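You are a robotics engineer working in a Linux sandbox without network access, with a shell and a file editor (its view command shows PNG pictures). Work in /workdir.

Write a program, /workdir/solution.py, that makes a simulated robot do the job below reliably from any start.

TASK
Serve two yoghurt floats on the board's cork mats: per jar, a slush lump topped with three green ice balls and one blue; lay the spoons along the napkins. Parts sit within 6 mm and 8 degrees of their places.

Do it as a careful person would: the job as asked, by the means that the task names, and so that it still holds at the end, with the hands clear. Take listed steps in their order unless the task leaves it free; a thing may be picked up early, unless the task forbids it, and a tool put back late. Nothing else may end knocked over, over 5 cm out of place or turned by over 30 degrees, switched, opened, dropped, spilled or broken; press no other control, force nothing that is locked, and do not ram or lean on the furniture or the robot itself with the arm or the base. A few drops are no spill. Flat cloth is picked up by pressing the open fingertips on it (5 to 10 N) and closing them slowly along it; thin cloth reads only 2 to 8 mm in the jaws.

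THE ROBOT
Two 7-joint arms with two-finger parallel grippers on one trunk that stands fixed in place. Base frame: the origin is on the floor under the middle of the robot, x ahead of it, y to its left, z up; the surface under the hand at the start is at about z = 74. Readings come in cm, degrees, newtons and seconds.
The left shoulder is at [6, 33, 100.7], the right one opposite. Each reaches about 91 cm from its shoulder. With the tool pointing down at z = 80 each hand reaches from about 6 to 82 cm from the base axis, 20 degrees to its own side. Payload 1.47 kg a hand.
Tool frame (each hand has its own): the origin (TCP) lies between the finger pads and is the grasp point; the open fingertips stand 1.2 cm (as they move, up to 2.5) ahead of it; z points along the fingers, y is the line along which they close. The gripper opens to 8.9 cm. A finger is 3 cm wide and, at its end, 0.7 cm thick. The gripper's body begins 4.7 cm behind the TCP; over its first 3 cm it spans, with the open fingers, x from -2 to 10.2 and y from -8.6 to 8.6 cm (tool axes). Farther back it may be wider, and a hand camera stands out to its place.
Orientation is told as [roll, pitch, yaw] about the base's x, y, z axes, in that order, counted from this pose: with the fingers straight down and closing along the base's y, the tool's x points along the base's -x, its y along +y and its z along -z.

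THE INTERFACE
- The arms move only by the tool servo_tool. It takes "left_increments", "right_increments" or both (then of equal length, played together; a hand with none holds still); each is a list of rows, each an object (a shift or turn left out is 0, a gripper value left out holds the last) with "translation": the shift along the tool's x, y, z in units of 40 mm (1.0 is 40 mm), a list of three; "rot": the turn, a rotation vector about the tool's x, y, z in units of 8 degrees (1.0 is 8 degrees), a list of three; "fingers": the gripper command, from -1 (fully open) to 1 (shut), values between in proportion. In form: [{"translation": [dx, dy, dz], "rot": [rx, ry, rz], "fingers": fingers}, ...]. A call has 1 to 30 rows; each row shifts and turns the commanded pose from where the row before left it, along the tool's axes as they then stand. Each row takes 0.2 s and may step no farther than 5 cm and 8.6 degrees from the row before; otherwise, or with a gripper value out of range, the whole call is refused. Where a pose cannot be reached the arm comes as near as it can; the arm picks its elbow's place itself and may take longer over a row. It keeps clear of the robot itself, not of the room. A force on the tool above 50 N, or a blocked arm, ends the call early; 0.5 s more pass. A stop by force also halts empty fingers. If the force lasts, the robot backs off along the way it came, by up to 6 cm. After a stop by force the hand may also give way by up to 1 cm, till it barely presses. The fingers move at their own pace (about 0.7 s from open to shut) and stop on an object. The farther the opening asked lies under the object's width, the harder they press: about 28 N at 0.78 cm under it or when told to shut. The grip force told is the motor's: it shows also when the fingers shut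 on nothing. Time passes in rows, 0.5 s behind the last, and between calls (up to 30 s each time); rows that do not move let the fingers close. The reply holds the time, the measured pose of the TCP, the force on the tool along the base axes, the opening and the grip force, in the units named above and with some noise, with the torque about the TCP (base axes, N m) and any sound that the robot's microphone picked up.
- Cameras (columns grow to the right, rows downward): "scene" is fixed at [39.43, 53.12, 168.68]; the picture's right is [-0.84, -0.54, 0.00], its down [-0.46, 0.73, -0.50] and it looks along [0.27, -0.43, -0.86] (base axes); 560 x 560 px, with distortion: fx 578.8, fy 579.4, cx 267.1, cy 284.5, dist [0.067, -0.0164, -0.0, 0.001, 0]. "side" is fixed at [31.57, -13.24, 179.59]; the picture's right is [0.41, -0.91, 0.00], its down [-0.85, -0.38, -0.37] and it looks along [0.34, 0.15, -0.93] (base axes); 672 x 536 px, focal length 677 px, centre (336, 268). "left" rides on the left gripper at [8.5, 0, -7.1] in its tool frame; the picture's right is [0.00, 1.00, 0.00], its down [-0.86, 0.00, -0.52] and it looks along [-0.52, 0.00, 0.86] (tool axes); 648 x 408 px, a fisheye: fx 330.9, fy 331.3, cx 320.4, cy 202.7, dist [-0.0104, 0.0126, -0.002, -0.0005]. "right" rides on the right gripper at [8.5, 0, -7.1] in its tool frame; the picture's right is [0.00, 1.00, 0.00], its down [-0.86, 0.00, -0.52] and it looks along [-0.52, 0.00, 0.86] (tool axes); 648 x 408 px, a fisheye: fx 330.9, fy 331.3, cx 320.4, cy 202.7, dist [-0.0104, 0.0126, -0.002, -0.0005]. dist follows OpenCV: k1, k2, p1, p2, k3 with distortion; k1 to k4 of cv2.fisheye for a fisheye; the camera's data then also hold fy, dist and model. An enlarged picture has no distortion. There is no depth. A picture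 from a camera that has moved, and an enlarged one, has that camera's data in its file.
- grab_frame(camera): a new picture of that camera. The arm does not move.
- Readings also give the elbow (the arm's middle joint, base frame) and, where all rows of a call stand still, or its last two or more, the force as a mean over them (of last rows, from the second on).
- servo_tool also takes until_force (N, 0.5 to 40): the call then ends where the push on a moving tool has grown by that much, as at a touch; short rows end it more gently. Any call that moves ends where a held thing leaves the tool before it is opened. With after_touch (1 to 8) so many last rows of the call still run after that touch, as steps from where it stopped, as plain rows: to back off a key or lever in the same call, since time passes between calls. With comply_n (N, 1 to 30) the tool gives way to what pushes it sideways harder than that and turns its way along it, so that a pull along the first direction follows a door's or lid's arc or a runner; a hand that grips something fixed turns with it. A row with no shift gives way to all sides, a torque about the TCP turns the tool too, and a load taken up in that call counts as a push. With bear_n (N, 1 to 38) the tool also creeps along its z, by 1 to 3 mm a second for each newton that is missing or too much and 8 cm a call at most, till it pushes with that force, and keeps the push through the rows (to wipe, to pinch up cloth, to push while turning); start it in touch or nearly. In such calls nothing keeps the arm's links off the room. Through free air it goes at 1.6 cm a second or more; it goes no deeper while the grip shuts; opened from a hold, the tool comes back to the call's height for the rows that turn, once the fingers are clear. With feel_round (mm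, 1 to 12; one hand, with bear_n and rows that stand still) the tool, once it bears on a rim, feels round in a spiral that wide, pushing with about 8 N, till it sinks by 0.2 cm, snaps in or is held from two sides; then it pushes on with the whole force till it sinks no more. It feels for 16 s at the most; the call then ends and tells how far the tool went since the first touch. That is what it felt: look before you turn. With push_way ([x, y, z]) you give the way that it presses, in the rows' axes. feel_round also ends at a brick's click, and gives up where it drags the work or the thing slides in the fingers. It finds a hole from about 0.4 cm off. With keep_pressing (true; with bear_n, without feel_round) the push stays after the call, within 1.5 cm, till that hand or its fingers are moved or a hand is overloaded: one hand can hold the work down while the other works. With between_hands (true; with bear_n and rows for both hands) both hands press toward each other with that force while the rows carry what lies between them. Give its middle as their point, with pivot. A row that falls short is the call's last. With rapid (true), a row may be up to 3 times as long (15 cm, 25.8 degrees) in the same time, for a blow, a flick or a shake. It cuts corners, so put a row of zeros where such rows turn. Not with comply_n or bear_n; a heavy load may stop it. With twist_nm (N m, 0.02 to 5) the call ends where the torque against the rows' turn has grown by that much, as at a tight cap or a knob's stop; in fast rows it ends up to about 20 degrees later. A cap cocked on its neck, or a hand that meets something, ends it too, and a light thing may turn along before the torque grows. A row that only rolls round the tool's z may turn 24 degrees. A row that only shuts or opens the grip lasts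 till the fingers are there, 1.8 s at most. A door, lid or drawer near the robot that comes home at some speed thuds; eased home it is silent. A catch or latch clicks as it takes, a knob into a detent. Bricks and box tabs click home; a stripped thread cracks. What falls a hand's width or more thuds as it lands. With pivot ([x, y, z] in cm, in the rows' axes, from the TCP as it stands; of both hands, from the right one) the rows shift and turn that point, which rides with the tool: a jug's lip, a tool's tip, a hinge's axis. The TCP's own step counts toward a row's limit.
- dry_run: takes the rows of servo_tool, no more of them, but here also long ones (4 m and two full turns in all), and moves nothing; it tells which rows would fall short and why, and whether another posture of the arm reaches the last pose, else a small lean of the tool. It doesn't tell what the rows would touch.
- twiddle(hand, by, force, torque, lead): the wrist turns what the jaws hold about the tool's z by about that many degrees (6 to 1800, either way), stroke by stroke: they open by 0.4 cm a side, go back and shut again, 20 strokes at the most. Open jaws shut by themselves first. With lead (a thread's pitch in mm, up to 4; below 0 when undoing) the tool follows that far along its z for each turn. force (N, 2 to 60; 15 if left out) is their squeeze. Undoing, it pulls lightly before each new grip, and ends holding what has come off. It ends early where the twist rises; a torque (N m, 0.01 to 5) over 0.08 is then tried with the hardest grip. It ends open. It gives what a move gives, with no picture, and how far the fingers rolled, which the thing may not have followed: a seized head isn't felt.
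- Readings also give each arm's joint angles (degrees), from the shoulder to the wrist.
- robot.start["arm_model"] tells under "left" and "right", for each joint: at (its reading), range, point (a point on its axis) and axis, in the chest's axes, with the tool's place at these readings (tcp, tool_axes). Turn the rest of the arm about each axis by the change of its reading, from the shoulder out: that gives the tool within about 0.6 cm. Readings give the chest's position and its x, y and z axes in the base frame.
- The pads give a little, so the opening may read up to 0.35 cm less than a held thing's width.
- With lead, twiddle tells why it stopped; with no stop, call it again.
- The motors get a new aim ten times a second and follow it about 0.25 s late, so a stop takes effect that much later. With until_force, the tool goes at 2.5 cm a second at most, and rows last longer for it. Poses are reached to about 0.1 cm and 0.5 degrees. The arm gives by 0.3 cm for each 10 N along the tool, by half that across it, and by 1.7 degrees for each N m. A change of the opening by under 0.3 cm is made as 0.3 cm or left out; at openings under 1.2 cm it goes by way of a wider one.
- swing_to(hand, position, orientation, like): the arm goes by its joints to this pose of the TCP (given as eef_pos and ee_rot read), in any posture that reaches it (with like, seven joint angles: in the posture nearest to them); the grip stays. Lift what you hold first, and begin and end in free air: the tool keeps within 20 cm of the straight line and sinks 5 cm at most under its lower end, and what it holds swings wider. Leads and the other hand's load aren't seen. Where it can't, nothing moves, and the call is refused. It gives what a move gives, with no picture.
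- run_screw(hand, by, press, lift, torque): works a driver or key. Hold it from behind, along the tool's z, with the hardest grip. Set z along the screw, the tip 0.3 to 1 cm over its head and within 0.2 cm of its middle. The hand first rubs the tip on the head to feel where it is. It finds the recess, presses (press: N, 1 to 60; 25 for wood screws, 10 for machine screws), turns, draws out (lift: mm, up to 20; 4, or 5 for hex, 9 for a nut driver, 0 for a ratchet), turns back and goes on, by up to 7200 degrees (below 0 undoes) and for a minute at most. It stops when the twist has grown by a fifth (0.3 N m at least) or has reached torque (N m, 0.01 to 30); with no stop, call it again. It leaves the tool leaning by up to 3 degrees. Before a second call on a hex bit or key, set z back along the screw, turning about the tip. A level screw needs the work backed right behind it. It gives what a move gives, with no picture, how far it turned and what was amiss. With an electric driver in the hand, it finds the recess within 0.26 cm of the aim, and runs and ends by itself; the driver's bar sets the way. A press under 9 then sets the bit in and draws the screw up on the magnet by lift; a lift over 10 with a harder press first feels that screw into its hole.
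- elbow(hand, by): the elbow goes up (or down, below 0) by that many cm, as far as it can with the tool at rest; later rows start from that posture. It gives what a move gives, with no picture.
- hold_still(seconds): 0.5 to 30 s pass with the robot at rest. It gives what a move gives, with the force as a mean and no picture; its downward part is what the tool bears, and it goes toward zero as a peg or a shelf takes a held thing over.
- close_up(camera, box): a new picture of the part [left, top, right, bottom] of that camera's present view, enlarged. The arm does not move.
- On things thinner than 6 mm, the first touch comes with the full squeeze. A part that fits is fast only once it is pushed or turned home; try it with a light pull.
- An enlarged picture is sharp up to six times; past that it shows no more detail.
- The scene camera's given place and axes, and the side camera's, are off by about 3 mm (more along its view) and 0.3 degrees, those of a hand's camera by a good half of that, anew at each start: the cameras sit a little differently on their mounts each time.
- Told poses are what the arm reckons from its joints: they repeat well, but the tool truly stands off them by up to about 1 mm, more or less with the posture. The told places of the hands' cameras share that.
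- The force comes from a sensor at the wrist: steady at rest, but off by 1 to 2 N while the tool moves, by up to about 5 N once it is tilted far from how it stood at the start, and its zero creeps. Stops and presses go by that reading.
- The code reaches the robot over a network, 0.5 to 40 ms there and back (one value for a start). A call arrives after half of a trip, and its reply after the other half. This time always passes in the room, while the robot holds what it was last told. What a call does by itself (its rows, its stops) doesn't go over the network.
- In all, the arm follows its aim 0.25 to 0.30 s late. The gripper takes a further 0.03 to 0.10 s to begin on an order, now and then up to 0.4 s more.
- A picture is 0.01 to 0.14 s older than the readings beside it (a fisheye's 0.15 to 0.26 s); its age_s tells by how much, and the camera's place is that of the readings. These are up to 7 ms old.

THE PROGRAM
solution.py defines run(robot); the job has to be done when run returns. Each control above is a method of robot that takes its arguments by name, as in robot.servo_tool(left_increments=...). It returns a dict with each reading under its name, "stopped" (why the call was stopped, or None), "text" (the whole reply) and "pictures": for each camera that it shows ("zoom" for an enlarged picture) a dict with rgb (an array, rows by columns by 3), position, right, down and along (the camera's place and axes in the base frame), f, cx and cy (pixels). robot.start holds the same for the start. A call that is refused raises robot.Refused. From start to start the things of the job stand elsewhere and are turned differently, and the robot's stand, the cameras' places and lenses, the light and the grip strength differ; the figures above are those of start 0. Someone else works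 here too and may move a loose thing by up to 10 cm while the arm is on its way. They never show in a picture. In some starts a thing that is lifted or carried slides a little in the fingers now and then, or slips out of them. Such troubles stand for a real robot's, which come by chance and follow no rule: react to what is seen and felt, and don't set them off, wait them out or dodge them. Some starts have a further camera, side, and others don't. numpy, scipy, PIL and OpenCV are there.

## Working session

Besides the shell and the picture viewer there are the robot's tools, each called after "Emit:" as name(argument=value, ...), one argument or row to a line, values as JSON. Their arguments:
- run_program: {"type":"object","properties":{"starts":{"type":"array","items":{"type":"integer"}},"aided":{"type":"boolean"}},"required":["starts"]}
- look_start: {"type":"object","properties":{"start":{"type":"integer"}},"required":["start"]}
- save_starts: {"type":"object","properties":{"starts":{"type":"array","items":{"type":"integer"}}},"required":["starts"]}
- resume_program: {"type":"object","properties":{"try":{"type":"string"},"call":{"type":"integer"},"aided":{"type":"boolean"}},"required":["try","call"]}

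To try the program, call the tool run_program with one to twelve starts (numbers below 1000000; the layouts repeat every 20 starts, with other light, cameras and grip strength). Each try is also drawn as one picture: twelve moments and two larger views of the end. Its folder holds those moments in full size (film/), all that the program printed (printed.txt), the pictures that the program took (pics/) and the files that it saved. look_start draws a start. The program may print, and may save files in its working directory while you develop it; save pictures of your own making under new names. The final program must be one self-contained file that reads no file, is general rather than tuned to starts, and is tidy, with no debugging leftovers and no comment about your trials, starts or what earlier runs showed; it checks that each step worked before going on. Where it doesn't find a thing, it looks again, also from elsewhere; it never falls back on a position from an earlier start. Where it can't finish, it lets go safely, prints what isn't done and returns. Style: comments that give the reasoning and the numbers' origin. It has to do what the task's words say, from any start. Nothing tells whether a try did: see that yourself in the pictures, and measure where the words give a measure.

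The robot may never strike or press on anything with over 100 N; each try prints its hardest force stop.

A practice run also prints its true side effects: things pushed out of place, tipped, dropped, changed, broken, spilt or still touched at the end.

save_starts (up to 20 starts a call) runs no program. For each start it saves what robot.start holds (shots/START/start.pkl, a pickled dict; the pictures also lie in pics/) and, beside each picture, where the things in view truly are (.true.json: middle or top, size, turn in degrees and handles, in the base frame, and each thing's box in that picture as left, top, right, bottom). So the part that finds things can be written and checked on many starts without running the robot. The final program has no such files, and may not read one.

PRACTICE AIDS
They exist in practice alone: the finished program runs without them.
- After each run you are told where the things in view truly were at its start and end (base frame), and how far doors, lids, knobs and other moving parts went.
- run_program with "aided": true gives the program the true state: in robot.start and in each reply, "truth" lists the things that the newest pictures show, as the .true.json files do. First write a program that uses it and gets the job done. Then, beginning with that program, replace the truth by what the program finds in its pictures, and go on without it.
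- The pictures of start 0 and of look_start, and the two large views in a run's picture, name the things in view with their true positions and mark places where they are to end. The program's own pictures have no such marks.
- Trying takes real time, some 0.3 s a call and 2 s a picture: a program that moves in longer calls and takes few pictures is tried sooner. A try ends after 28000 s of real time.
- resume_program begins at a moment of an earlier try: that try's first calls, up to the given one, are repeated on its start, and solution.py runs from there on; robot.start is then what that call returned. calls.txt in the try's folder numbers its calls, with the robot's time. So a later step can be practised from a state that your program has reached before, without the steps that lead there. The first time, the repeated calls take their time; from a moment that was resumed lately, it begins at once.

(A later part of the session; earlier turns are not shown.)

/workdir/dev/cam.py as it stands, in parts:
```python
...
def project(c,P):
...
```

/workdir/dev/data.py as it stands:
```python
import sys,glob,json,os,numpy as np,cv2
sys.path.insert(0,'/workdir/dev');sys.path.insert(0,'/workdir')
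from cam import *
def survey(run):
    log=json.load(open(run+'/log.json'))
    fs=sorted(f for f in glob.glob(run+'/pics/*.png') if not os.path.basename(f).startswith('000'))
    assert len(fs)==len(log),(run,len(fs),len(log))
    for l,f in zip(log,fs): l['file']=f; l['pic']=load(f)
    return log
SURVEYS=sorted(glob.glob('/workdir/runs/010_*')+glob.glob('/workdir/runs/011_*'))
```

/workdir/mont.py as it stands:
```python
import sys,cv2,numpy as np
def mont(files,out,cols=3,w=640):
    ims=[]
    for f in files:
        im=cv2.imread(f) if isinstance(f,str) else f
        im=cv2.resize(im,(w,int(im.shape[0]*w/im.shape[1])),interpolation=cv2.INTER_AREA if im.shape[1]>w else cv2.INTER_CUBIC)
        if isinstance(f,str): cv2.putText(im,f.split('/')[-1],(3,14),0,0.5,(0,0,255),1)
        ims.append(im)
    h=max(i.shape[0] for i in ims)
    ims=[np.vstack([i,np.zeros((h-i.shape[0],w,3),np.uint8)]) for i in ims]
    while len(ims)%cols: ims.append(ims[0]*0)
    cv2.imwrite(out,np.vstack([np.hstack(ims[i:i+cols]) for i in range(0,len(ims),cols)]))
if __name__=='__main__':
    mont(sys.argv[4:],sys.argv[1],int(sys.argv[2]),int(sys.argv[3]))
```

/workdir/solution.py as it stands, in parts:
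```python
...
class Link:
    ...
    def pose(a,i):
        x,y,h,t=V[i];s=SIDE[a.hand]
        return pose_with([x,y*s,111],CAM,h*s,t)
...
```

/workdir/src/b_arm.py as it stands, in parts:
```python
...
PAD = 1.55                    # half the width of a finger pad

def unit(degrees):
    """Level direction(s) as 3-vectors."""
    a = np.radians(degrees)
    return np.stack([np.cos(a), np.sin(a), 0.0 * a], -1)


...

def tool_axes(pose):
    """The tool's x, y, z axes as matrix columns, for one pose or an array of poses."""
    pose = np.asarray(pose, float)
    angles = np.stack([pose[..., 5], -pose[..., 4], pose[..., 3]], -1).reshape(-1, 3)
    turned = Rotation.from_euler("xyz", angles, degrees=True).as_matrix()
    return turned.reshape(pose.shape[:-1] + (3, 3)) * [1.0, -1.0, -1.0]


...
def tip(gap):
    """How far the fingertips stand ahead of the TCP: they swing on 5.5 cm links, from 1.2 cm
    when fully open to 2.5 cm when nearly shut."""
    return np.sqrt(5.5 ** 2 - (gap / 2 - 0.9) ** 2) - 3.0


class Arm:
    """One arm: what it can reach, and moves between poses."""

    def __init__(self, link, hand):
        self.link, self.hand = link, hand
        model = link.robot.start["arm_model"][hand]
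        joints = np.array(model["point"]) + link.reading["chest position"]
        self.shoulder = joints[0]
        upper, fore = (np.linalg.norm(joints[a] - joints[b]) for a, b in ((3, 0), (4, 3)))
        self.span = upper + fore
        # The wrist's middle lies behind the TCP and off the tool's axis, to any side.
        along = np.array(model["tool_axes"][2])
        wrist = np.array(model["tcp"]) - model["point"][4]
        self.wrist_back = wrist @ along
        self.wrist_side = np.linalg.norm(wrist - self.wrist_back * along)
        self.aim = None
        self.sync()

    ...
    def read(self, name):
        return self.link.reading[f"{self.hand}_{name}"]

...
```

View /workdir/m.png

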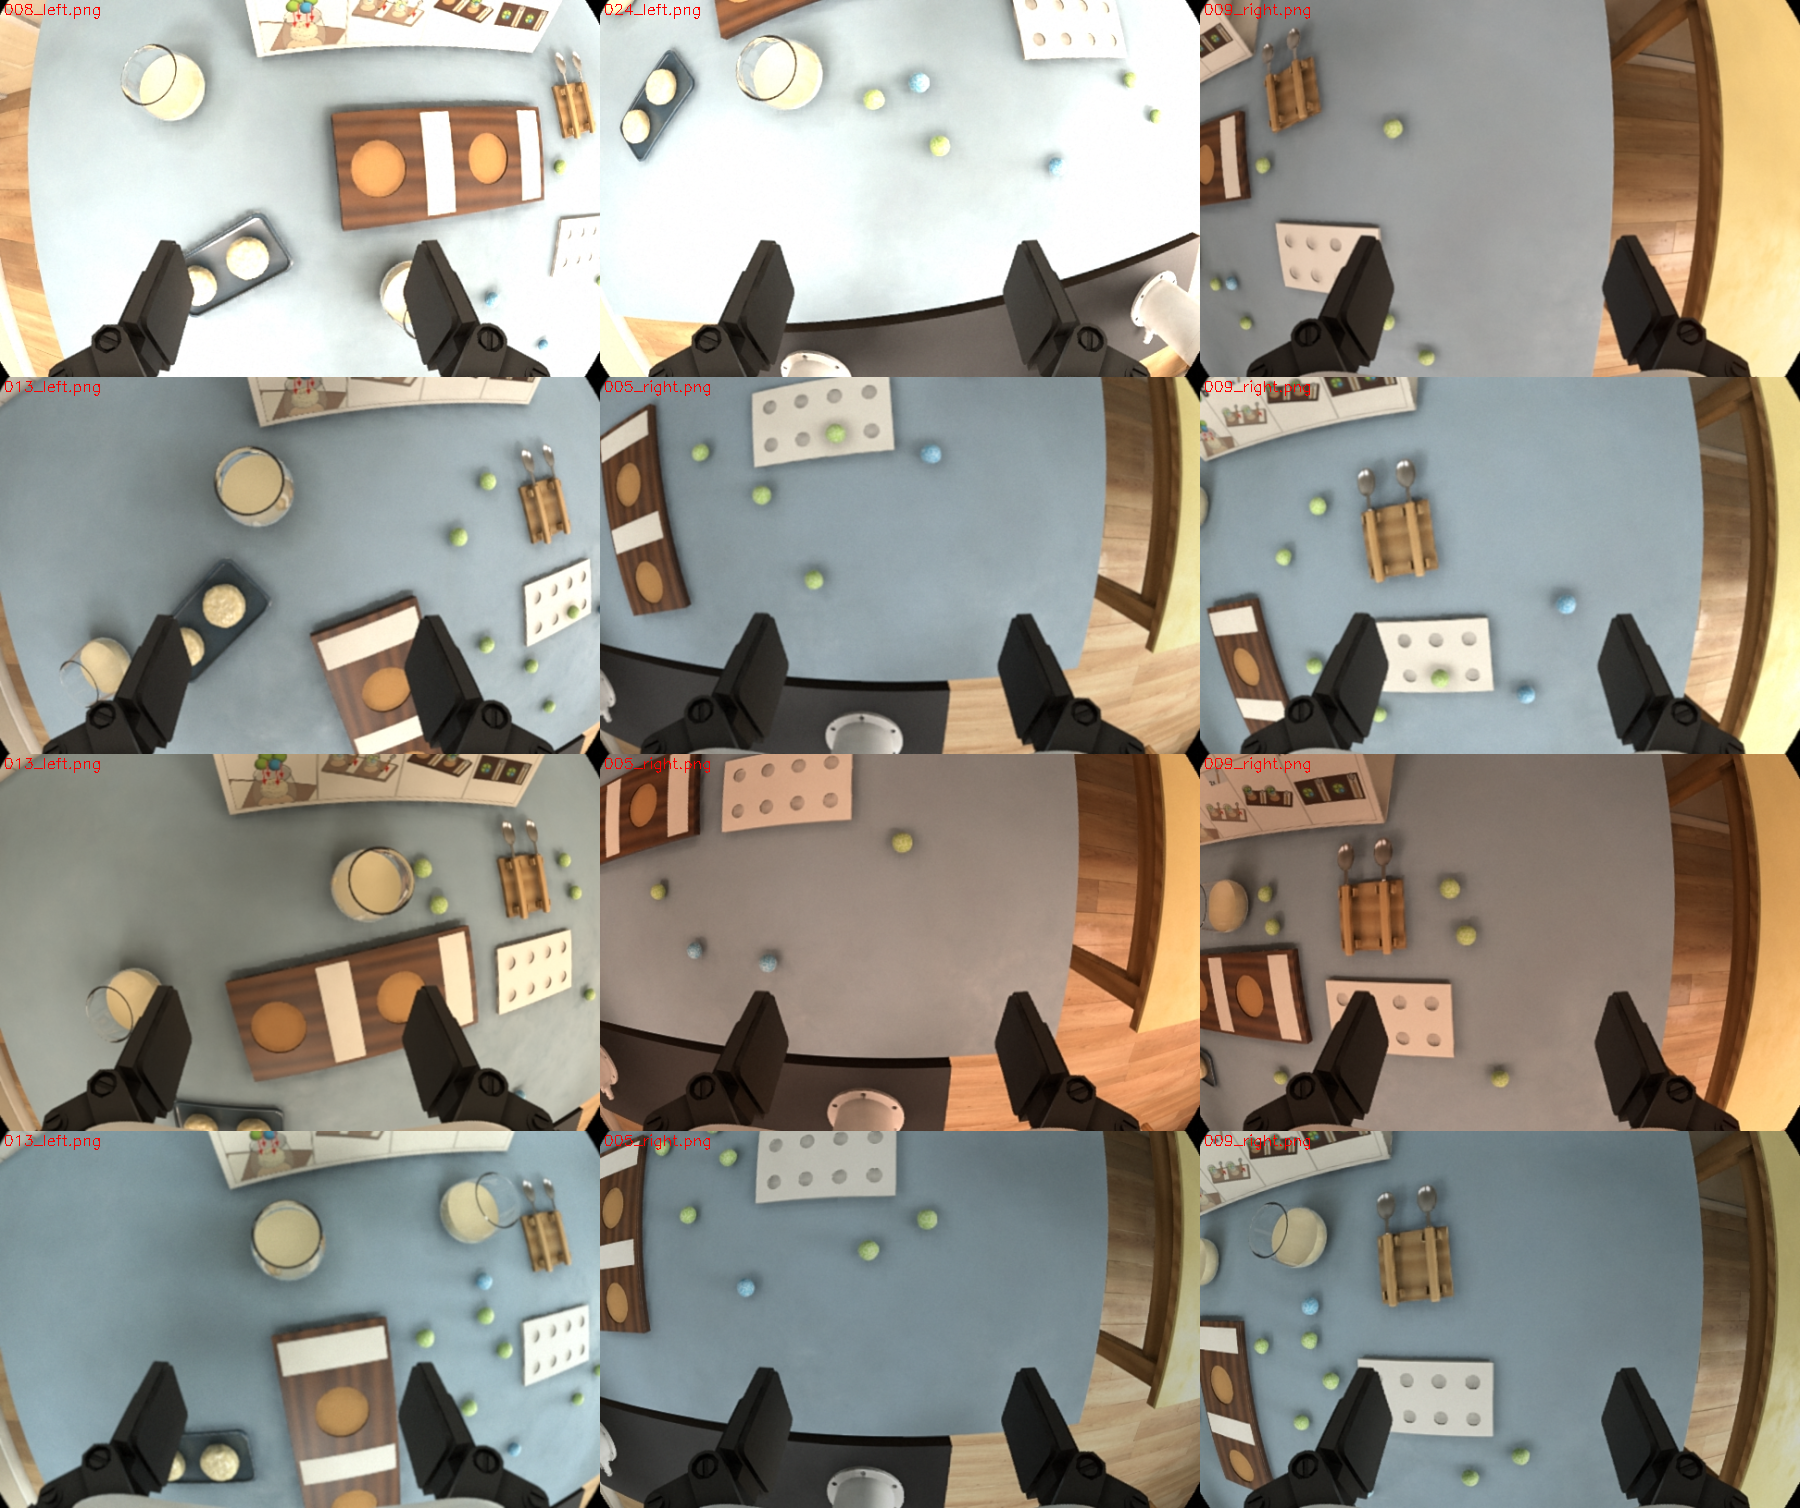

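```bash
cd /workdir && cat > dev/t_col.py <<'E'
from data import *
np.set_printoptions(precision=2,suppress=True,linewidth=200)
def feat(rgb):
    l=np.log(np.asarray(rgb,float)+8); return np.array([l[0]-l[1],l[2]-l[1],l[1]])
def pix(c,P,r=1):
    uv=project(c,P)
    if not(20<uv[0]<628 and 5<uv[1]<235): return None
    u,v=int(uv[0]),int(uv[1]); return c['rgb'][v-r:v+r+1,u-r:u+r+1].reshape(-1,3).mean(0)
for run in SURVEYS:
    log=survey(run); T={(t['name'],tuple(t['centre'])):t for l in log for t in l['truth']}.values()
    for h in ('left','right'):
        tabs=[];got={}
        for l in log:
            if l['key'][0]!=h: continue
            c=l['pic']
            X,Y=np.meshgrid(np.arange(30,80.),np.arange(-50,50.));P=np.stack([X,Y,X*0+74],-1).reshape(-1,3)
            uv=project(c,P);ok=(uv[:,0]>40)&(uv[:,0]<600)&(uv[:,1]>0)&(uv[:,1]<240)
            tab=feat(np.median(c['rgb'][uv[ok,1].astype(int),uv[ok,0].astype(int)],0));tabs.append(tab)
            for t in T:
                p=np.array(t['centre']);n=t['name'];a=np.radians(t['yaw']);u=np.array([np.cos(a),np.sin(a),0]);v=np.array([-u[1],u[0],0])
                pts={'green ice ball':{'gr':p},'blue ice ball':{'bl':p},'glass jar':{'yo':p-[0,0,.9]},'slush lump':{'lu':p+[0,0,1]},'float spoon':{'sp':p-2.8*v+[0,0,.5]},'serving board':{'bo':p+v*5+u*5+[0,0,.8],'na':p-3*u+[0,0,.8],'co':p+5*u+[0,0,.3]}}.get(n,{})
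                for k,q in pts.items():
                    z=pix(c,q)
                    if z is not None: got.setdefault(k,[]).append(feat(z)-tab)
        tabs=np.array(tabs)
        print(run[-5:],h[0],tabs.mean(0),np.ptp(tabs,axis=0),' '.join(f"{k}{(np.median(got[k],0)*100).round().astype(int)}" for k in ('gr','bl','yo','lu','sp','bo','na','co') if k in got))
E
cd dev && python3 t_col.py
```

```text
art26 l [-0.09  0.01  5.13] [0.02 0.04 0.14] gr[ -5 -45  10] yo[ 15 -24  24] lu[ 14 -24  30] sp[ 24 -27  13] bo[ 40 -28 -87] na[10 -9 38] co[ 37 -49 -13]
art26 r [-0.09 -0.    5.34] [0.01 0.03 0.09] gr[  5 -35  19] bl[-20   8   2] yo[ 18 -24  18] lu[ 15 -25  21] sp[ 30 -39  -2] bo[ 42 -31 -93] na[ 9  0 20] co[ 37 -47 -16]
tart5 l [-0.15  0.01  5.09] [0.01 0.01 0.01] gr[ -3 -42   4] bl[-27  10 -14] yo[ 16 -25  25] lu[ 17 -27  22] sp[ 27 -29   7] na[ 12 -10  35] co[ 38 -49 -13]
tart5 r [ 0.03 -0.08  5.04] [0.02 0.02 0.29] gr[ -2 -41  25] bl[-18   6 -13] yo[ 18 -26  11] lu[ 18 -28   7] sp[ 31 -42 -12] co[ 39 -49 -25]
art27 l [-0.05 -0.03  5.22] [0.02 0.03 0.22] gr[ -3 -44  13] bl[-18   8  13] yo[ 18 -25  30] lu[  9 -23  21] sp[ 28 -32   7] bo[ 36 -18 -79] na[ 6 -8 24] co[ 38 -48 -33]
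art27 r [-0.08 -0.    5.09] [0.03 0.02 0.03] gr[ -2 -43  32] bl[-19   8  22] yo[ 14 -23  24] sp[ 29 -39   4] bo[ 45 -32 -99] co[ 39 -48 -23]
art35 l [-0.13  0.02  5.12] [0.03 0.03 0.12] gr[ -2 -43  23] bl[-17   8  12] yo[ 18 -25  28] lu[ 17 -26  26] sp[ 27 -31   7] bo[  41  -33 -101] na[ 12 -10  33] co[ 39 -47 -25]
art35 r [-0.12  0.03  4.95] [0.01 0.01 0.07] gr[ -1 -43  33] bl[-17   6  23] yo[ 17 -25  28] lu[ 17 -28  27] sp[ 31 -41  -5] bo[ 45 -37 -92] na[12 -9 39] co[ 37 -48 -11]
art37 l [-0.07 -0.07  4.93] [0.01 0.03 0.15] gr[ -2 -45  23] bl[-21   9   8] yo[ 18 -24  26] lu[ 16 -25  33] sp[ 26 -26  20] bo[ 36 -21 -61] na[13 -8 47] co[ 38 -47  -4]
art37 r [-0.03 -0.06  4.91] [0.02 0.02 0.22] gr[ -3 -45  25] bl[-19   9  30] yo[ 17 -27  19] lu[ 17 -28  18] sp[ 29 -39   9] bo[ 41 -30 -83] na[ 13 -12  25] co[ 38 -46 -10]
t5046 l [-0.06  0.    5.09] [0.02 0.02 0.06] gr[ -5 -45  -2] yo[ 17 -25  17] lu[ 16 -25  30] sp[ 30 -37 -10] bo[ 39 -28 -78] na[10 -9 41] co[ 37 -48  -9]
t5046 r [-0.08  0.02  5.12] [0.01 0.02 0.09] gr[ -2 -42  30] bl[-22   8  -3] yo[ 17 -25  16] lu[ 18 -26  16] sp[ 30 -41  -2] bo[ 42 -32 -94] na[ 12 -11  36] co[ 39 -46 -15]
t5049 l [-0.03  0.    5.18] [0.04 0.03 0.24] gr[ -3 -44  19] bl[-21   7   5] yo[ 15 -24  28] lu[ 12 -28  23] sp[ 23 -31  17] bo[ 34 -21 -64] na[ 5 -8 40] co[ 37 -45   1]
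t5049 r [-0.04 -0.    5.18] [0.04 0.02 0.26] gr[ -2 -40  27] bl[-21   8  19] yo[ 15 -26  16] lu[ 16 -26  14] sp[ 26 -37   9] bo[ 38 -29 -61] na[ 10 -11  35] co[ 38 -48 -29]
t5051 l [-0.01 -0.01  5.51] [0.04 0.02 0.2 ] gr[ -1 -39   1] bl[-22   5  -8] yo[ 1 -5  2] lu[ 3 -3  2] sp[ 14 -39  -7] bo[ 38 -32 -79] na[ 0  2 11] co[ 25 -48 -13]
t5051 r [ 0.   -0.01  5.14] [0.03 0.02 0.14] gr[ -2 -42  24] bl[-19   8  16] yo[ 18 -29   1] sp[ 29 -41 -15] bo[  45  -36 -113] na[ 11 -12  14] co[ 37 -48 -31]
t5052 l [-0.06 -0.01  5.06] [0.03 0.01 0.14] gr[ -2 -42  20] bl[-22   9  -2] yo[ 18 -24  26] lu[ 15 -27  26] sp[ 24 -24  13] bo[ 35 -19 -71] na[ 12 -10  29] co[ 38 -47 -25]
t5052 r [-0.1   0.02  4.85] [0.03 0.05 0.16] gr[  0 -39  34] bl[-15   7  25] yo[ 16 -21  23] lu[ 18 -30   8] sp[ 30 -39   3] bo[  43  -29 -107] na[ 15 -11  25] co[ 39 -49 -25]
t5058 l [ 0.  -0.1  5. ] [0.02 0.03 0.19] gr[ -4 -43  20] bl[-19   9  11] yo[ 17 -25  26] lu[ 16 -25  28] sp[ 27 -32  18] bo[ 34 -21 -66] na[ 12 -11  24] co[ 39 -49 -26]
t5058 r [ 0.13 -0.1   4.81] [0.03 0.03 0.25] gr[ -3 -43  21] bl[-19   7  12] yo[ 15 -26  26] lu[ 15 -24  31] sp[ 29 -40   2] bo[ 45 -34 -98] na[ 12 -11  24] co[ 38 -49 -24]
```

```bash
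cd /workdir && ls runs/006_start3/pics/*.png runs/005_start3/pics/*.png | tr '\n' ' '; python3 mont.py m.png 3 600 $(ls runs/005_start3/pics/*.png runs/006_start3/pics/*.png | grep -v 000_ | grep -E "left|right" | head -12)
```

```text
runs/005_start3/pics/000_left.png runs/005_start3/pics/000_right.png runs/005_start3/pics/000_scene.png runs/005_start3/pics/000_side.png runs/005_start3/pics/011_side.png runs/005_start3/pics/012_left.png runs/005_start3/pics/014_side.png runs/005_start3/pics/015_left.png runs/005_start3/pics/024_side.png runs/005_start3/pics/034_side.png runs/005_start3/pics/035_left.png runs/005_start3/pics/038_side.png runs/005_start3/pics/039_left.png runs/005_start3/pics/047_side.png runs/005_start3/pics/059_side.png runs/005_start3/pics/060_left.png runs/005_start3/pics/063_left.png runs/005_start3/pics/066_side.png runs/005_start3/pics/067_left.png runs/005_start3/pics/068_zoom.png runs/005_start3/pics/072_side.png runs/005_start3/pics/073_left.png runs/005_start3/pics/086_side.png runs/005_start3/pics/087_left.png runs/005_start3/pics/089_left.png runs/005_start3/pics/093_side.png runs/005_start3/pics/094_left.png runs/005_start3/pics/095_zoom.png runs/005_start3/pics/099_side.png runs/005_start3/pics/100_left.png runs/005_start3/pics/103_zoom.png runs/005_start3/pics/104_zoom.png runs/006_start3/pics/105_zoom.png runs/006_start3/pics/106_side.png runs/006_start3/pics/117_right.png runs/006_start3/pics/120_right.png runs/006_start3/pics/122_right.png runs/006_start3/pics/134_right.png runs/006_start3/pics/136_right.png runs/006_start3/pics/139_right.png runs/006_start3/pics/150_right.png runs/006_start3/pics/152_right.png runs/006_start3/pics/155_right.png runs/006_start3/pics/167_right.png runs/006_start3/pics/169_right.png runs/006_start3/pics/171_right.png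 runs/006_start3/pics/183_left.png runs/006_start3/pics/186_left.png runs/006_start3/pics/188_left.png 
```

View /workdir/m.png

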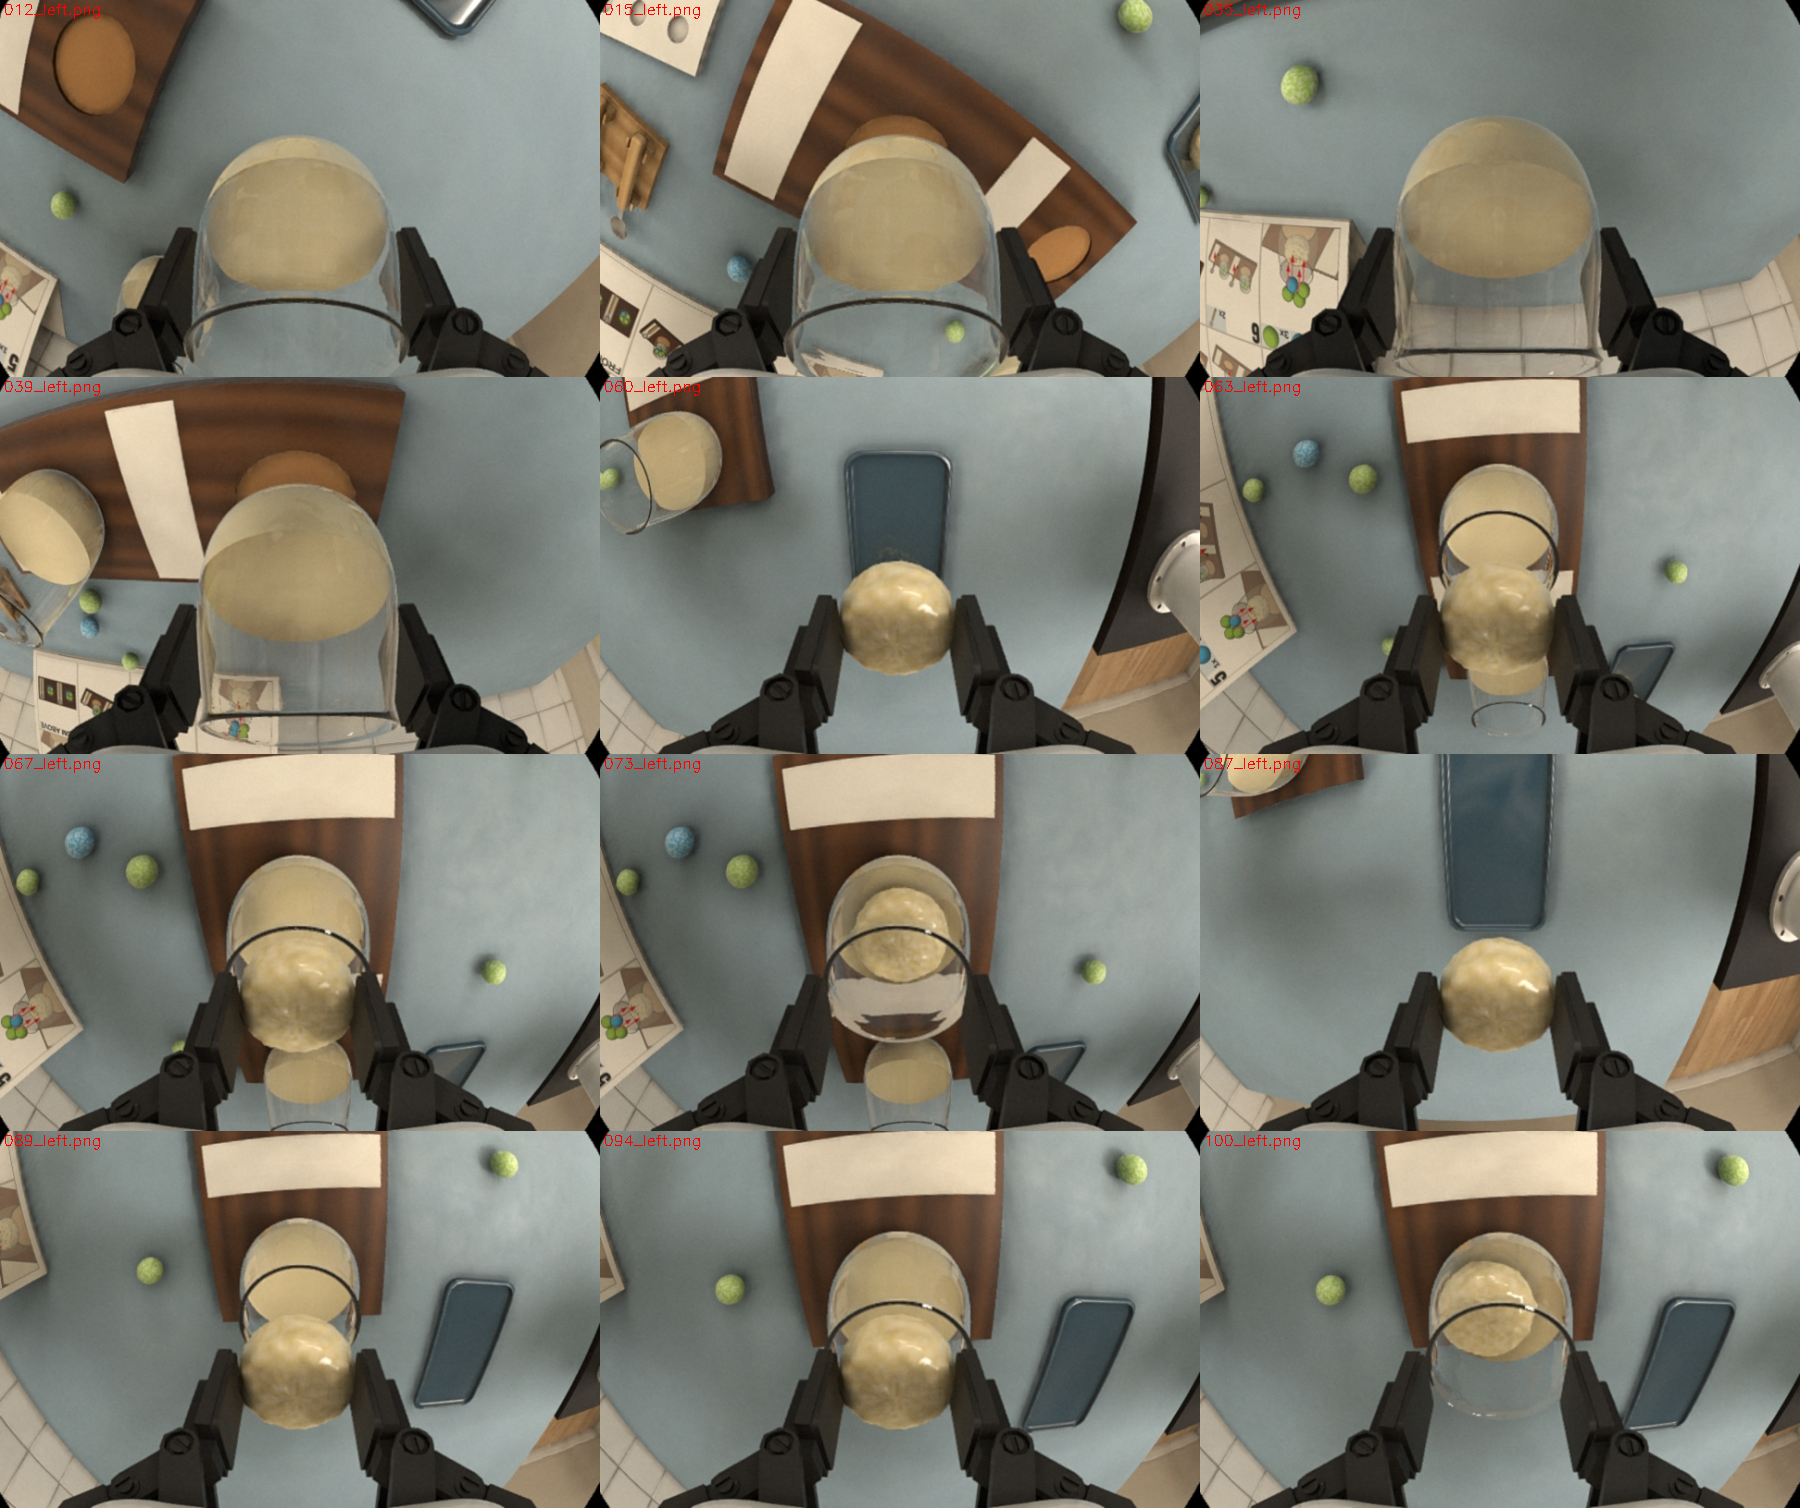

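```bash
cd /workdir && cat > src/a_head.py <<'E'
"""Serve two yoghurt floats as the instruction card on the table shows them.

Order: jars onto the cork mats, a slush lump into each, four ice balls onto each lump, spoons
onto the napkins.  Everything is found with the two hand cameras.  Lengths are in cm, angles in
degrees, forces in N; a place is [x, y, z, yaw] of a thing's middle in the base frame.
"""
import itertools
from dataclasses import dataclass

import cv2
import numpy as np
from scipy import ndimage
from scipy.spatial.transform import Rotation

# ---------------------------------------------------------------------------------------------
# The things, with their sizes as measured in rectified pictures.

TABLE = 74.0                  # height of the table top
BALLS = ("green", "blue")
RADIUS = {"jar": 4.05, "lump": 2.48, "green": 1.2, "blue": 1.2, "spoon": 7.1}
HALF = {"jar": 4.6, "lump": 1.3, "green": 1.2, "blue": 1.2, "spoon": 0.5}    # half the height
RIM = 3.2                     # radius of the middle of a jar's rim, which is 0.25 thick
LUMP_IN_JAR = 0.1             # a lump's middle rests this far above its jar's middle
# A spoon's own axes: u across it, v toward its bowl.  Boxes are (u0, u1, v0, v1).
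HANDLE = (-0.55, 0.55, -7.05, 1.75)
BOWL = (-1.25, 1.25, 3.6, 7.1)
# The board's own axes: u along it toward the napkin at its end, v across; its place is its top.
BOARD = (-16.0, 16.0, -7.0, 7.0)
BOARD_TOP = TABLE + 1.7
MATS, MAT_RADIUS, MAT_DEPTH = (-11.0, 5.0), 3.45, 0.5
NAPKINS = [(u - 2.0, u + 2.0, -6.4, 6.4) for u in (-3.0, 13.0)]
# The card's plan view shows the balls in a square round the jar's axis, blue toward +u and -v.
TOPPING = (("green", 135.0), ("green", -135.0), ("green", 45.0), ("blue", -45.0))
TOPPING_RADIUS = 1.7          # four 2.4 cm balls that just touch
# The card stands on a foot 42 wide and leans back; its place is the middle of that foot, with
# u pointing behind it.
CARD_HALF, CARD_HEIGHT, CARD_LEAN = 21.0, 26.0, 28.0


@dataclass(eq=False)
class Thing:
    kind: str
    place: np.ndarray
    served: bool = False


def unit(degrees):
    """Level direction(s) as 3-vectors."""
    a = np.radians(degrees)
    return np.stack([np.cos(a), np.sin(a), 0.0 * a], -1)


def wrap(degrees):
    return (degrees + 180.0) % 360.0 - 180.0


def apart(a, b):
    """Level distance between two places."""
    return float(np.hypot(a[0] - b[0], a[1] - b[1]))


def axes_of(place):
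    return np.array([unit(place[3]), unit(place[3] + 90.0), [0.0, 0.0, 1.0]])


def to_room(place, points):
    return place[:3] + np.asarray(points) @ axes_of(place)


def to_own(place, points):
    return (np.asarray(points) - place[:3]) @ axes_of(place).T


def outside(box, u, v):
    """Distance of (u, v) from a box, below zero within it."""
    du, dv = np.maximum(box[0] - u, u - box[1]), np.maximum(box[2] - v, v - box[3])
    return corner(du, dv)


def corner(a, b):
    """Signed distance from a corner, given the signed distances from its two faces."""
    return np.hypot(np.maximum(a, 0.0), np.maximum(b, 0.0)) + np.minimum(np.maximum(a, b), 0.0)


def block(xs, ys, zs, step=0.8):
    """Points along the twelve edges of a box."""
    lines = [np.linspace(a, b, 2 + int(abs(b - a) / step)) for a, b in (xs, ys, zs)]
    points = np.array(list(itertools.product(*lines)))
    on_face = (points == points.min(0)) | (points == points.max(0))
    return points[on_face.sum(1) >= 2]


def skin(kind):
    """Points on a thing's surface, in its own axes."""
    if kind == "spoon":
        return np.vstack([block(box[:2], box[2:], (-0.5, 0.5)) for box in (HANDLE, BOWL)])
    ring = RADIUS[kind] * unit(np.arange(0.0, 360.0, 15.0))
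    return np.vstack([ring * size + [0.0, 0.0, height * HALF[kind]]
                      for size, height in ((0.75, -1.0), (1.0, -0.5), (1.0, 0.4), (0.83, 1.0))])
E
python3 - <<'E'
s=open('/workdir/src/b_arm.py').read()
a=s.index('def unit(degrees)');b=s.index('def tool_axes')
s=s[:a]+s[b:]
s=s.replace('''class Arm:
''','''def gripper(gap):
    """The gripper's convex parts as clouds of tool-frame points, from the fingertips back."""
    g, t = gap / 2, tip(gap)
    knee = np.array([0.0, np.interp(gap, (1.0, 7.7), (5.6, 8.3)),
                     -np.interp(gap, (1.0, 5.0, 7.7), (4.0, 5.0, 6.2))])
    link = block((-0.7, 0.7), (g + 1.0, g + 3.0), (t - 5.5, t - 6.5))
    finger = [block((-PAD, PAD), (g, g + 0.7), (t, t - 3.8)),
              block((-0.75, 0.75), (g + 0.7, g + 1.35), (t - 0.85, t - 4.2)),
              block((-1.4, 1.4), (g, g + 1.7), (t - 3.6, t - 5.4)),
              np.vstack([link, knee + block((-0.7, 0.7), (-0.8, 0.0), (0.0, -1.0))])]
    body = [block((-2.3, 2.3), (-5.2, 5.2), (-4.7, -9.0), 1.6),
            block((-5.6, 3.7), (-4.3, 4.3), (-8.3, -15.5), 2.5),
            block((7.5, 11.1), (-1.6, 1.6), (-6.6, -9.9), 1.2)]       # the camera
    return finger + [part * [1.0, -1.0, 1.0] for part in finger] + body


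class Arm:
''')
open('/workdir/src/b_arm.py','w').write(s)
E
cat > src/c_view.py <<'E'


# ---------------------------------------------------------------------------------------------
# Pictures.  Colours are log ratios to green, less those of the table, which takes the camera's
# cast out.  Measured so (red, blue): green ball (-.03, -.43), blue ball (-.20, .08), yoghurt and
# slush (.17, -.25), spoon handle (.28, -.38), board (.41, -.30), paper (.12, -.10).

CAMERA = np.array([8.5, 0.0, -7.1])       # a hand camera's place in the tool frame
CELL = 0.25                               # side of a cell of the maps of the table
MAP_X, MAP_Y = np.meshgrid(np.arange(20.0, 100.0, CELL), np.arange(-64.0, 64.0, CELL),
                           indexing="ij")


def cells(points):
    """Map indices of points."""
    index = np.rint((points[..., :2] - [MAP_X[0, 0], MAP_Y[0, 0]]) / CELL).astype(int)
    index = np.clip(index, 0, np.array(MAP_X.shape) - 1)
    return index[..., 0], index[..., 1]


class View:
    """One picture of a hand camera, with the parts that the gripper covers marked as unseen."""

    def __init__(self, picture, pose, gap):
        self.picture, self.pose, self.gap = picture, pose, gap
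        self.axes = np.array([picture["right"], picture["down"], picture["along"]])
        self.eye = np.array(picture["position"], float)
        self.rgb = cv2.GaussianBlur(np.asarray(picture["rgb"], np.float32), (0, 0), 0.7)
        self.chroma = np.log(self.rgb[..., ::2] + 8.0) - np.log(self.rgb[..., 1:2] + 8.0)
        self.maps = {"light": self.rgb.mean(2) / 150.0}        # the table reads about 150
        rows, columns = np.indices(self.rgb.shape[:2])
        # The fisheye's corners are black and the gripper's body fills the lowest rows.
        self.seen = ((np.hypot(columns - picture["cx"], rows - picture["cy"]) < 335)
                     & (rows < 385)).astype(np.uint8)

    def calibrate(self, shift, cast):
        """Apply the camera's true place on its mount and the table's colour as it sees it."""
        self.eye = self.picture["position"] + tool_axes(self.pose) @ shift
        red, blue = np.moveaxis(self.chroma - np.float32(cast), 2, 0)
        light = self.maps["light"]
        self.maps.update(red=red, green=-red - blue, blue=blue - red, cream=red - blue,
                         tan=(red - blue) * light, tint=np.hypot(red, blue),
                         slush=red - blue + 0.4 * light,
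                         line=cv2.morphologyEx(light, cv2.MORPH_BLACKHAT, np.ones((7, 7))))
        for part in gripper(self.gap)[:8]:
            self.hide(self.pose[:3] + part @ tool_axes(self.pose).T)
        return self

    def project(self, points):
        """Pixel indices of points, by the fisheye model."""
        p = self.picture
        q = (points - self.eye) @ self.axes.T
        off = np.hypot(q[..., 0], q[..., 1]) + 1e-9
        angle = np.minimum(np.arctan2(off, q[..., 2]), 1.5)
        scale = angle * np.polyval([*p["dist"][::-1], 1.0], angle ** 2) / off
        pixels = q[..., :2] * scale[..., None] * [p["f"], p["fy"]] + [p["cx"], p["cy"]]
        return (pixels - 0.5).astype(np.float32)

    def hide(self, points):
        """Mark what lies behind a convex cloud of points as unseen."""
        hull = cv2.convexHull(np.rint(self.project(points)).astype(np.int32))
        cv2.fillConvexPoly(self.seen, hull, 0)
        cv2.polylines(self.seen, [hull], True, 0, 6)

    def sample(self, feature, points):
        """The feature at a 2-D array of points, and which of them are seen."""
        pixels = self.project(points)
        values = cv2.remap(self.maps[feature], pixels, None, cv2.INTER_LINEAR,
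                           borderMode=cv2.BORDER_REPLICATE)
        return values, cv2.remap(self.seen, pixels, None, cv2.INTER_NEAREST) > 0


def top_view(views, feature, z):
    """The feature on the level z as a map, mostly from the steepest views; 0 where unseen."""
    points = np.stack([MAP_X, MAP_Y, np.full_like(MAP_X, z)], -1)
    total, weights = 0.0, 1e-9
    for view in views:
        values, seen = view.sample(feature, points)
        weight = seen * ((view.eye[2] - z) / np.linalg.norm(points - view.eye, axis=-1)) ** 10
        total, weights = total + weight * values, weights + weight
    return np.float32(total / weights), weights > 1e-4


def matches(image, pattern, size, floor, spacing, yaws=(0.0,)):
    """Where a map is higher within a pattern than round it, as (x, y, yaw), the best first.
    pattern(u, v) gives the two regions, out to size."""
    x, y = np.meshgrid(*[np.arange(-size, size + CELL / 2, CELL)] * 2, indexing="ij")
    scores = []
    for c, s, _ in unit(np.asarray(yaws)):
        within, around = pattern(c * x + s * y, c * y - s * x)
        kernel = np.float32(within / within.sum() - around / around.sum())
        scores.append(cv2.filter2D(image, -1, kernel, borderType=cv2.BORDER_CONSTANT))
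    best, turn = np.max(scores, 0), np.argmax(scores, 0)
    found = []
    while best.max() > floor and len(found) < 16:
        at = np.unravel_index(best.argmax(), best.shape)
        found.append((MAP_X[at], MAP_Y[at], yaws[turn[at]]))
        best[np.hypot(MAP_X - MAP_X[at], MAP_Y - MAP_Y[at]) < spacing] = 0.0
    return found


# ---------------------------------------------------------------------------------------------
# Fitting an outline to the edges in one or more views.

@dataclass
class Edge:
    """A chain of points with the feature higher on its left, as the camera sees it."""
    points: np.ndarray
    feature: str
    step: float               # a step in the feature that is clearly this edge
    rough: float = 0.04       # how far the true edge may wander from the chain
    line: bool = False        # a thin dark line instead of a step


@dataclass
class Fit:
    place: np.ndarray
    agree: float              # share of the seen outline that has an edge where it should
    cover: float              # share of the outline that is seen, in the best view


def profiles(view, outline, place, offsets):
    """For each piece of the outline: edge strength across it, the blur of that, whether it is
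    seen, and how each number of the place moves it."""
    edges = outline(view, place)
    nudged = [outline(view, place + nudge) for nudge in 0.01 * np.eye(len(place))]
    pitch = offsets[1] - offsets[0]
    for k, edge in enumerate(edges):
        middles = (edge.points[1:] + edge.points[:-1]) / 2
        rays = middles - view.eye
        across = np.cross(rays, np.diff(edge.points, axis=0))
        across /= np.linalg.norm(across, axis=1, keepdims=True)
        values, seen = view.sample(edge.feature,
                                   middles[:, None] + offsets[:, None] * across[:, None])
        blur = np.hypot(edge.rough, np.linalg.norm(rays, axis=1).mean() / view.picture["f"])
        width = blur / pitch
        slope = ndimage.gaussian_filter1d(values, width, order=1 + edge.line, mode="nearest")
        # Scaled so that a sharp step, or a line as wide as the blur, reads its own height.
        strength = slope * (2.5 * width ** 2 if edge.line else -2.5 * width) / edge.step
        moves = np.array([other[k].points - edge.points for other in nudged]) / 0.01
        levers = np.einsum("pnc,nc->np", (moves[:, 1:] + moves[:, :-1]) / 2, across)
        yield strength * seen, np.full(len(rays), blur), seen[:, len(offsets) // 2], levers


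def fit(views, outline, guess, search, doubt):
    """The place near guess at which outline(view, place) lies on edges.  Each number is first
    searched within +-search, then all are refined, held to the guess within about doubt."""
    guess, search, doubt = (np.asarray(a, float) for a in (guess, search, doubt))
    place, pitch = guess.copy(), 0.04
    for stage in range(4):
        reach = 0.6 if stage else 0.6 + 1.5 * search[:3].max()
        offsets = pitch * np.arange(-int(reach / pitch), int(reach / pitch) + 1)
        parts = [[np.concatenate(a) for a in zip(*profiles(view, outline, place, offsets))]
                 for view in views]
        cover = max(part[2].mean() for part in parts)
        strength, blur, seen, levers = (np.concatenate(a) for a in zip(*parts))
        if seen.sum() < 6:
            return Fit(guess, 0.0, 0.0)
        if stage == 0:
            votes = ndimage.uniform_filter1d(np.tanh(np.maximum(strength, -0.2)), 3)
            trials = np.array(list(itertools.product(
                *[np.linspace(-s, s, 17) if s else [0.0] for s in search])), np.float32)
            index = np.rint((trials @ np.float32(levers.T) - offsets[0]) / pitch).astype(int)
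            totals = votes[np.arange(len(votes)), index.clip(0, len(offsets) - 1)].sum(1)
            place += trials[totals.argmax()]
            continue
        strength, blur, levers = strength[seen], blur[seen], levers[seen]
        near = strength * (np.abs(offsets) < (4.0 - 0.6 * stage) * blur[:, None])
        peak = near[:, 1:-1].argmax(1) + 1
        low, top, high = (strength[np.arange(len(peak)), peak + k] for k in (-1, 0, 1))
        between = np.clip((high - low) / np.maximum(4 * top - 2 * low - 2 * high, 1e-6), -1, 1)
        errors, change = offsets[peak] + pitch * between, np.zeros(len(place))
        for _ in range(5):
            misfit = (errors - levers @ change) / blur
            weight = np.clip(top, 0.0, 1.0) ** 2 / blur ** 2 / (1.0 + misfit ** 2) ** 2
            change = np.linalg.solve(levers.T * weight @ levers + np.diag(doubt ** -2.0),
                                     levers.T * weight @ errors + (guess - place) / doubt ** 2)
        place += change
    return Fit(place, float(np.mean((top > 0.5) & (np.abs(misfit) < 1.5))), float(cover))


def chain(a, b, step=0.3):
    return np.linspace(a, b, 2 + int(np.linalg.norm(np.subtract(b, a)) / step))


def loop(box, step=0.3):
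    """A level box's outline, anticlockwise from above."""
    corners = [(box[i], box[j], 0.0) for i, j in ((0, 2), (1, 2), (1, 3), (0, 3), (0, 2))]
    return np.vstack([chain(a, b, step)[:-1] for a, b in zip(corners, corners[1:])]
                     + corners[:1])


CIRCLE = unit(np.linspace(0.0, 360.0, 61))


def silhouette(view, middle, radius, half, rounding):
    """The outline of an upright drum with rounded edges; a ball if all three sizes are equal."""
    ray = middle - view.eye
    distance = np.linalg.norm(ray)
    side = np.cross(ray, view.axes[1])
    side /= np.linalg.norm(side)
    lean = radius / distance
    normals = (CIRCLE[:, :2] @ [side, np.cross(side, ray / distance)] * np.sqrt(1 - lean ** 2)
               - lean * ray / distance)
    level = normals * [1.0, 1.0, 0.0]
    points = ((radius - rounding) * level / np.linalg.norm(level, axis=1, keepdims=True)
              + rounding * normals)
    points[:, 2] += (half - rounding) * np.tanh(8.0 * normals[:, 2])
    return middle + points


def finger_outline(view, shift):
    """The pads' edges as they seem to stand if the camera is off its told place by shift."""
    g, t = view.gap / 2, tip(view.gap)
    corners = [(-PAD, g, t - 2.8), (-PAD, g, t), (PAD, g, t), (PAD, g + 0.7, t),
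               (PAD, g + 0.7, t - 0.8)]
    edges = []
    for a, b in zip(corners, corners[1:]):
        points = chain(a, b, 0.15)[1:-1]
        for part in (points, points[::-1] * [1.0, -1.0, 1.0]):
            edges.append(Edge(view.pose[:3] + (part - shift) @ tool_axes(view.pose).T,
                              "light", 0.3, 0.02))
    return edges
E
cat > dev/t_cal.py <<'E'
from data import *
import solution as S
from mont import mont
np.set_printoptions(precision=2,suppress=True,linewidth=200)
ims=[];allr=[]
for run in SURVEYS:
    log=survey(run)
    for h in ('left','right'):
        vs=[S.View(l['pic'],np.array(l['pose']),l['gap']) for l in log if l['key'][0]==h]
        f=S.fit(vs,S.finger_outline,[0,0,0],[.4,.4,.4],[.3,.3,.3])
        print(run[-5:],h,f.place,round(f.agree,2),f.cover);allr.append(f.place)
        v=vs[1]
        E=S.finger_outline(v,f.place)
        im=cv2.resize(v.picture['rgb'][...,::-1],None,fx=3,fy=3,interpolation=cv2.INTER_CUBIC)
        for e in E:
            for p in v.project(e.points): cv2.circle(im,tuple(((p+.5)*3).astype(int)),1,(0,0,255),-1)
        v.calibrate(f.place,[0,0])
        cs,_=cv2.findContours(cv2.resize(v.seen,None,fx=3,fy=3,interpolation=cv2.INTER_NEAREST),cv2.RETR_LIST,cv2.CHAIN_APPROX_NONE)
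        cv2.drawContours(im,cs,-1,(0,255,0),1)
        ims.append(im[720:,:])
print(np.mean(allr,0),np.std(allr,0))
mont(ims[4:6]+ims[14:15],'/workdir/m.png',1,1600)
E
cat src/[a-z]_*.py > solution.py; cd dev; python3 t_cal.py
```

```text
art26 left [-0.25  0.01  0.28] 0.61 1.0
art26 right [-0.15 -0.08  0.28] 0.76 1.0
tart5 left [-0.26  0.05  0.12] 0.72 1.0
tart5 right [ 0.15 -0.17  0.06] 0.72 1.0
art27 left [-0.15  0.04  0.3 ] 0.85 1.0
art27 right [-0.25 -0.1   0.03] 0.81 1.0
art35 left [-0.21  0.21  0.13] 0.73 1.0
art35 right [-0.1   0.03  0.17] 0.83 1.0
art37 left [-0.15  0.03 -0.07] 0.8 1.0
art37 right [-0.3   0.05  0.49] 0.8 1.0
t5046 left [-0.17 -0.01  0.42] 0.78 1.0
t5046 right [-0.12  0.11  0.17] 0.84 1.0
t5049 left [-0.28  0.09  0.13] 0.81 1.0
t5049 right [-0.44 -0.24 -0.09] 0.84 1.0
t5051 left [ 0.11 -0.13  0.3 ] 0.83 1.0
t5051 right [-0.05  0.01  0.11] 0.81 1.0
t5052 left [-0.05  0.15  0.1 ] 0.79 1.0
t5052 right [-0.31  0.01  0.17] 0.81 1.0
t5058 left [-0.3  -0.07  0.13] 0.84 1.0
t5058 right [0.15 0.21 0.08] 0.83 1.0
[-0.16  0.01  0.17] [0.15 0.11 0.14]
```

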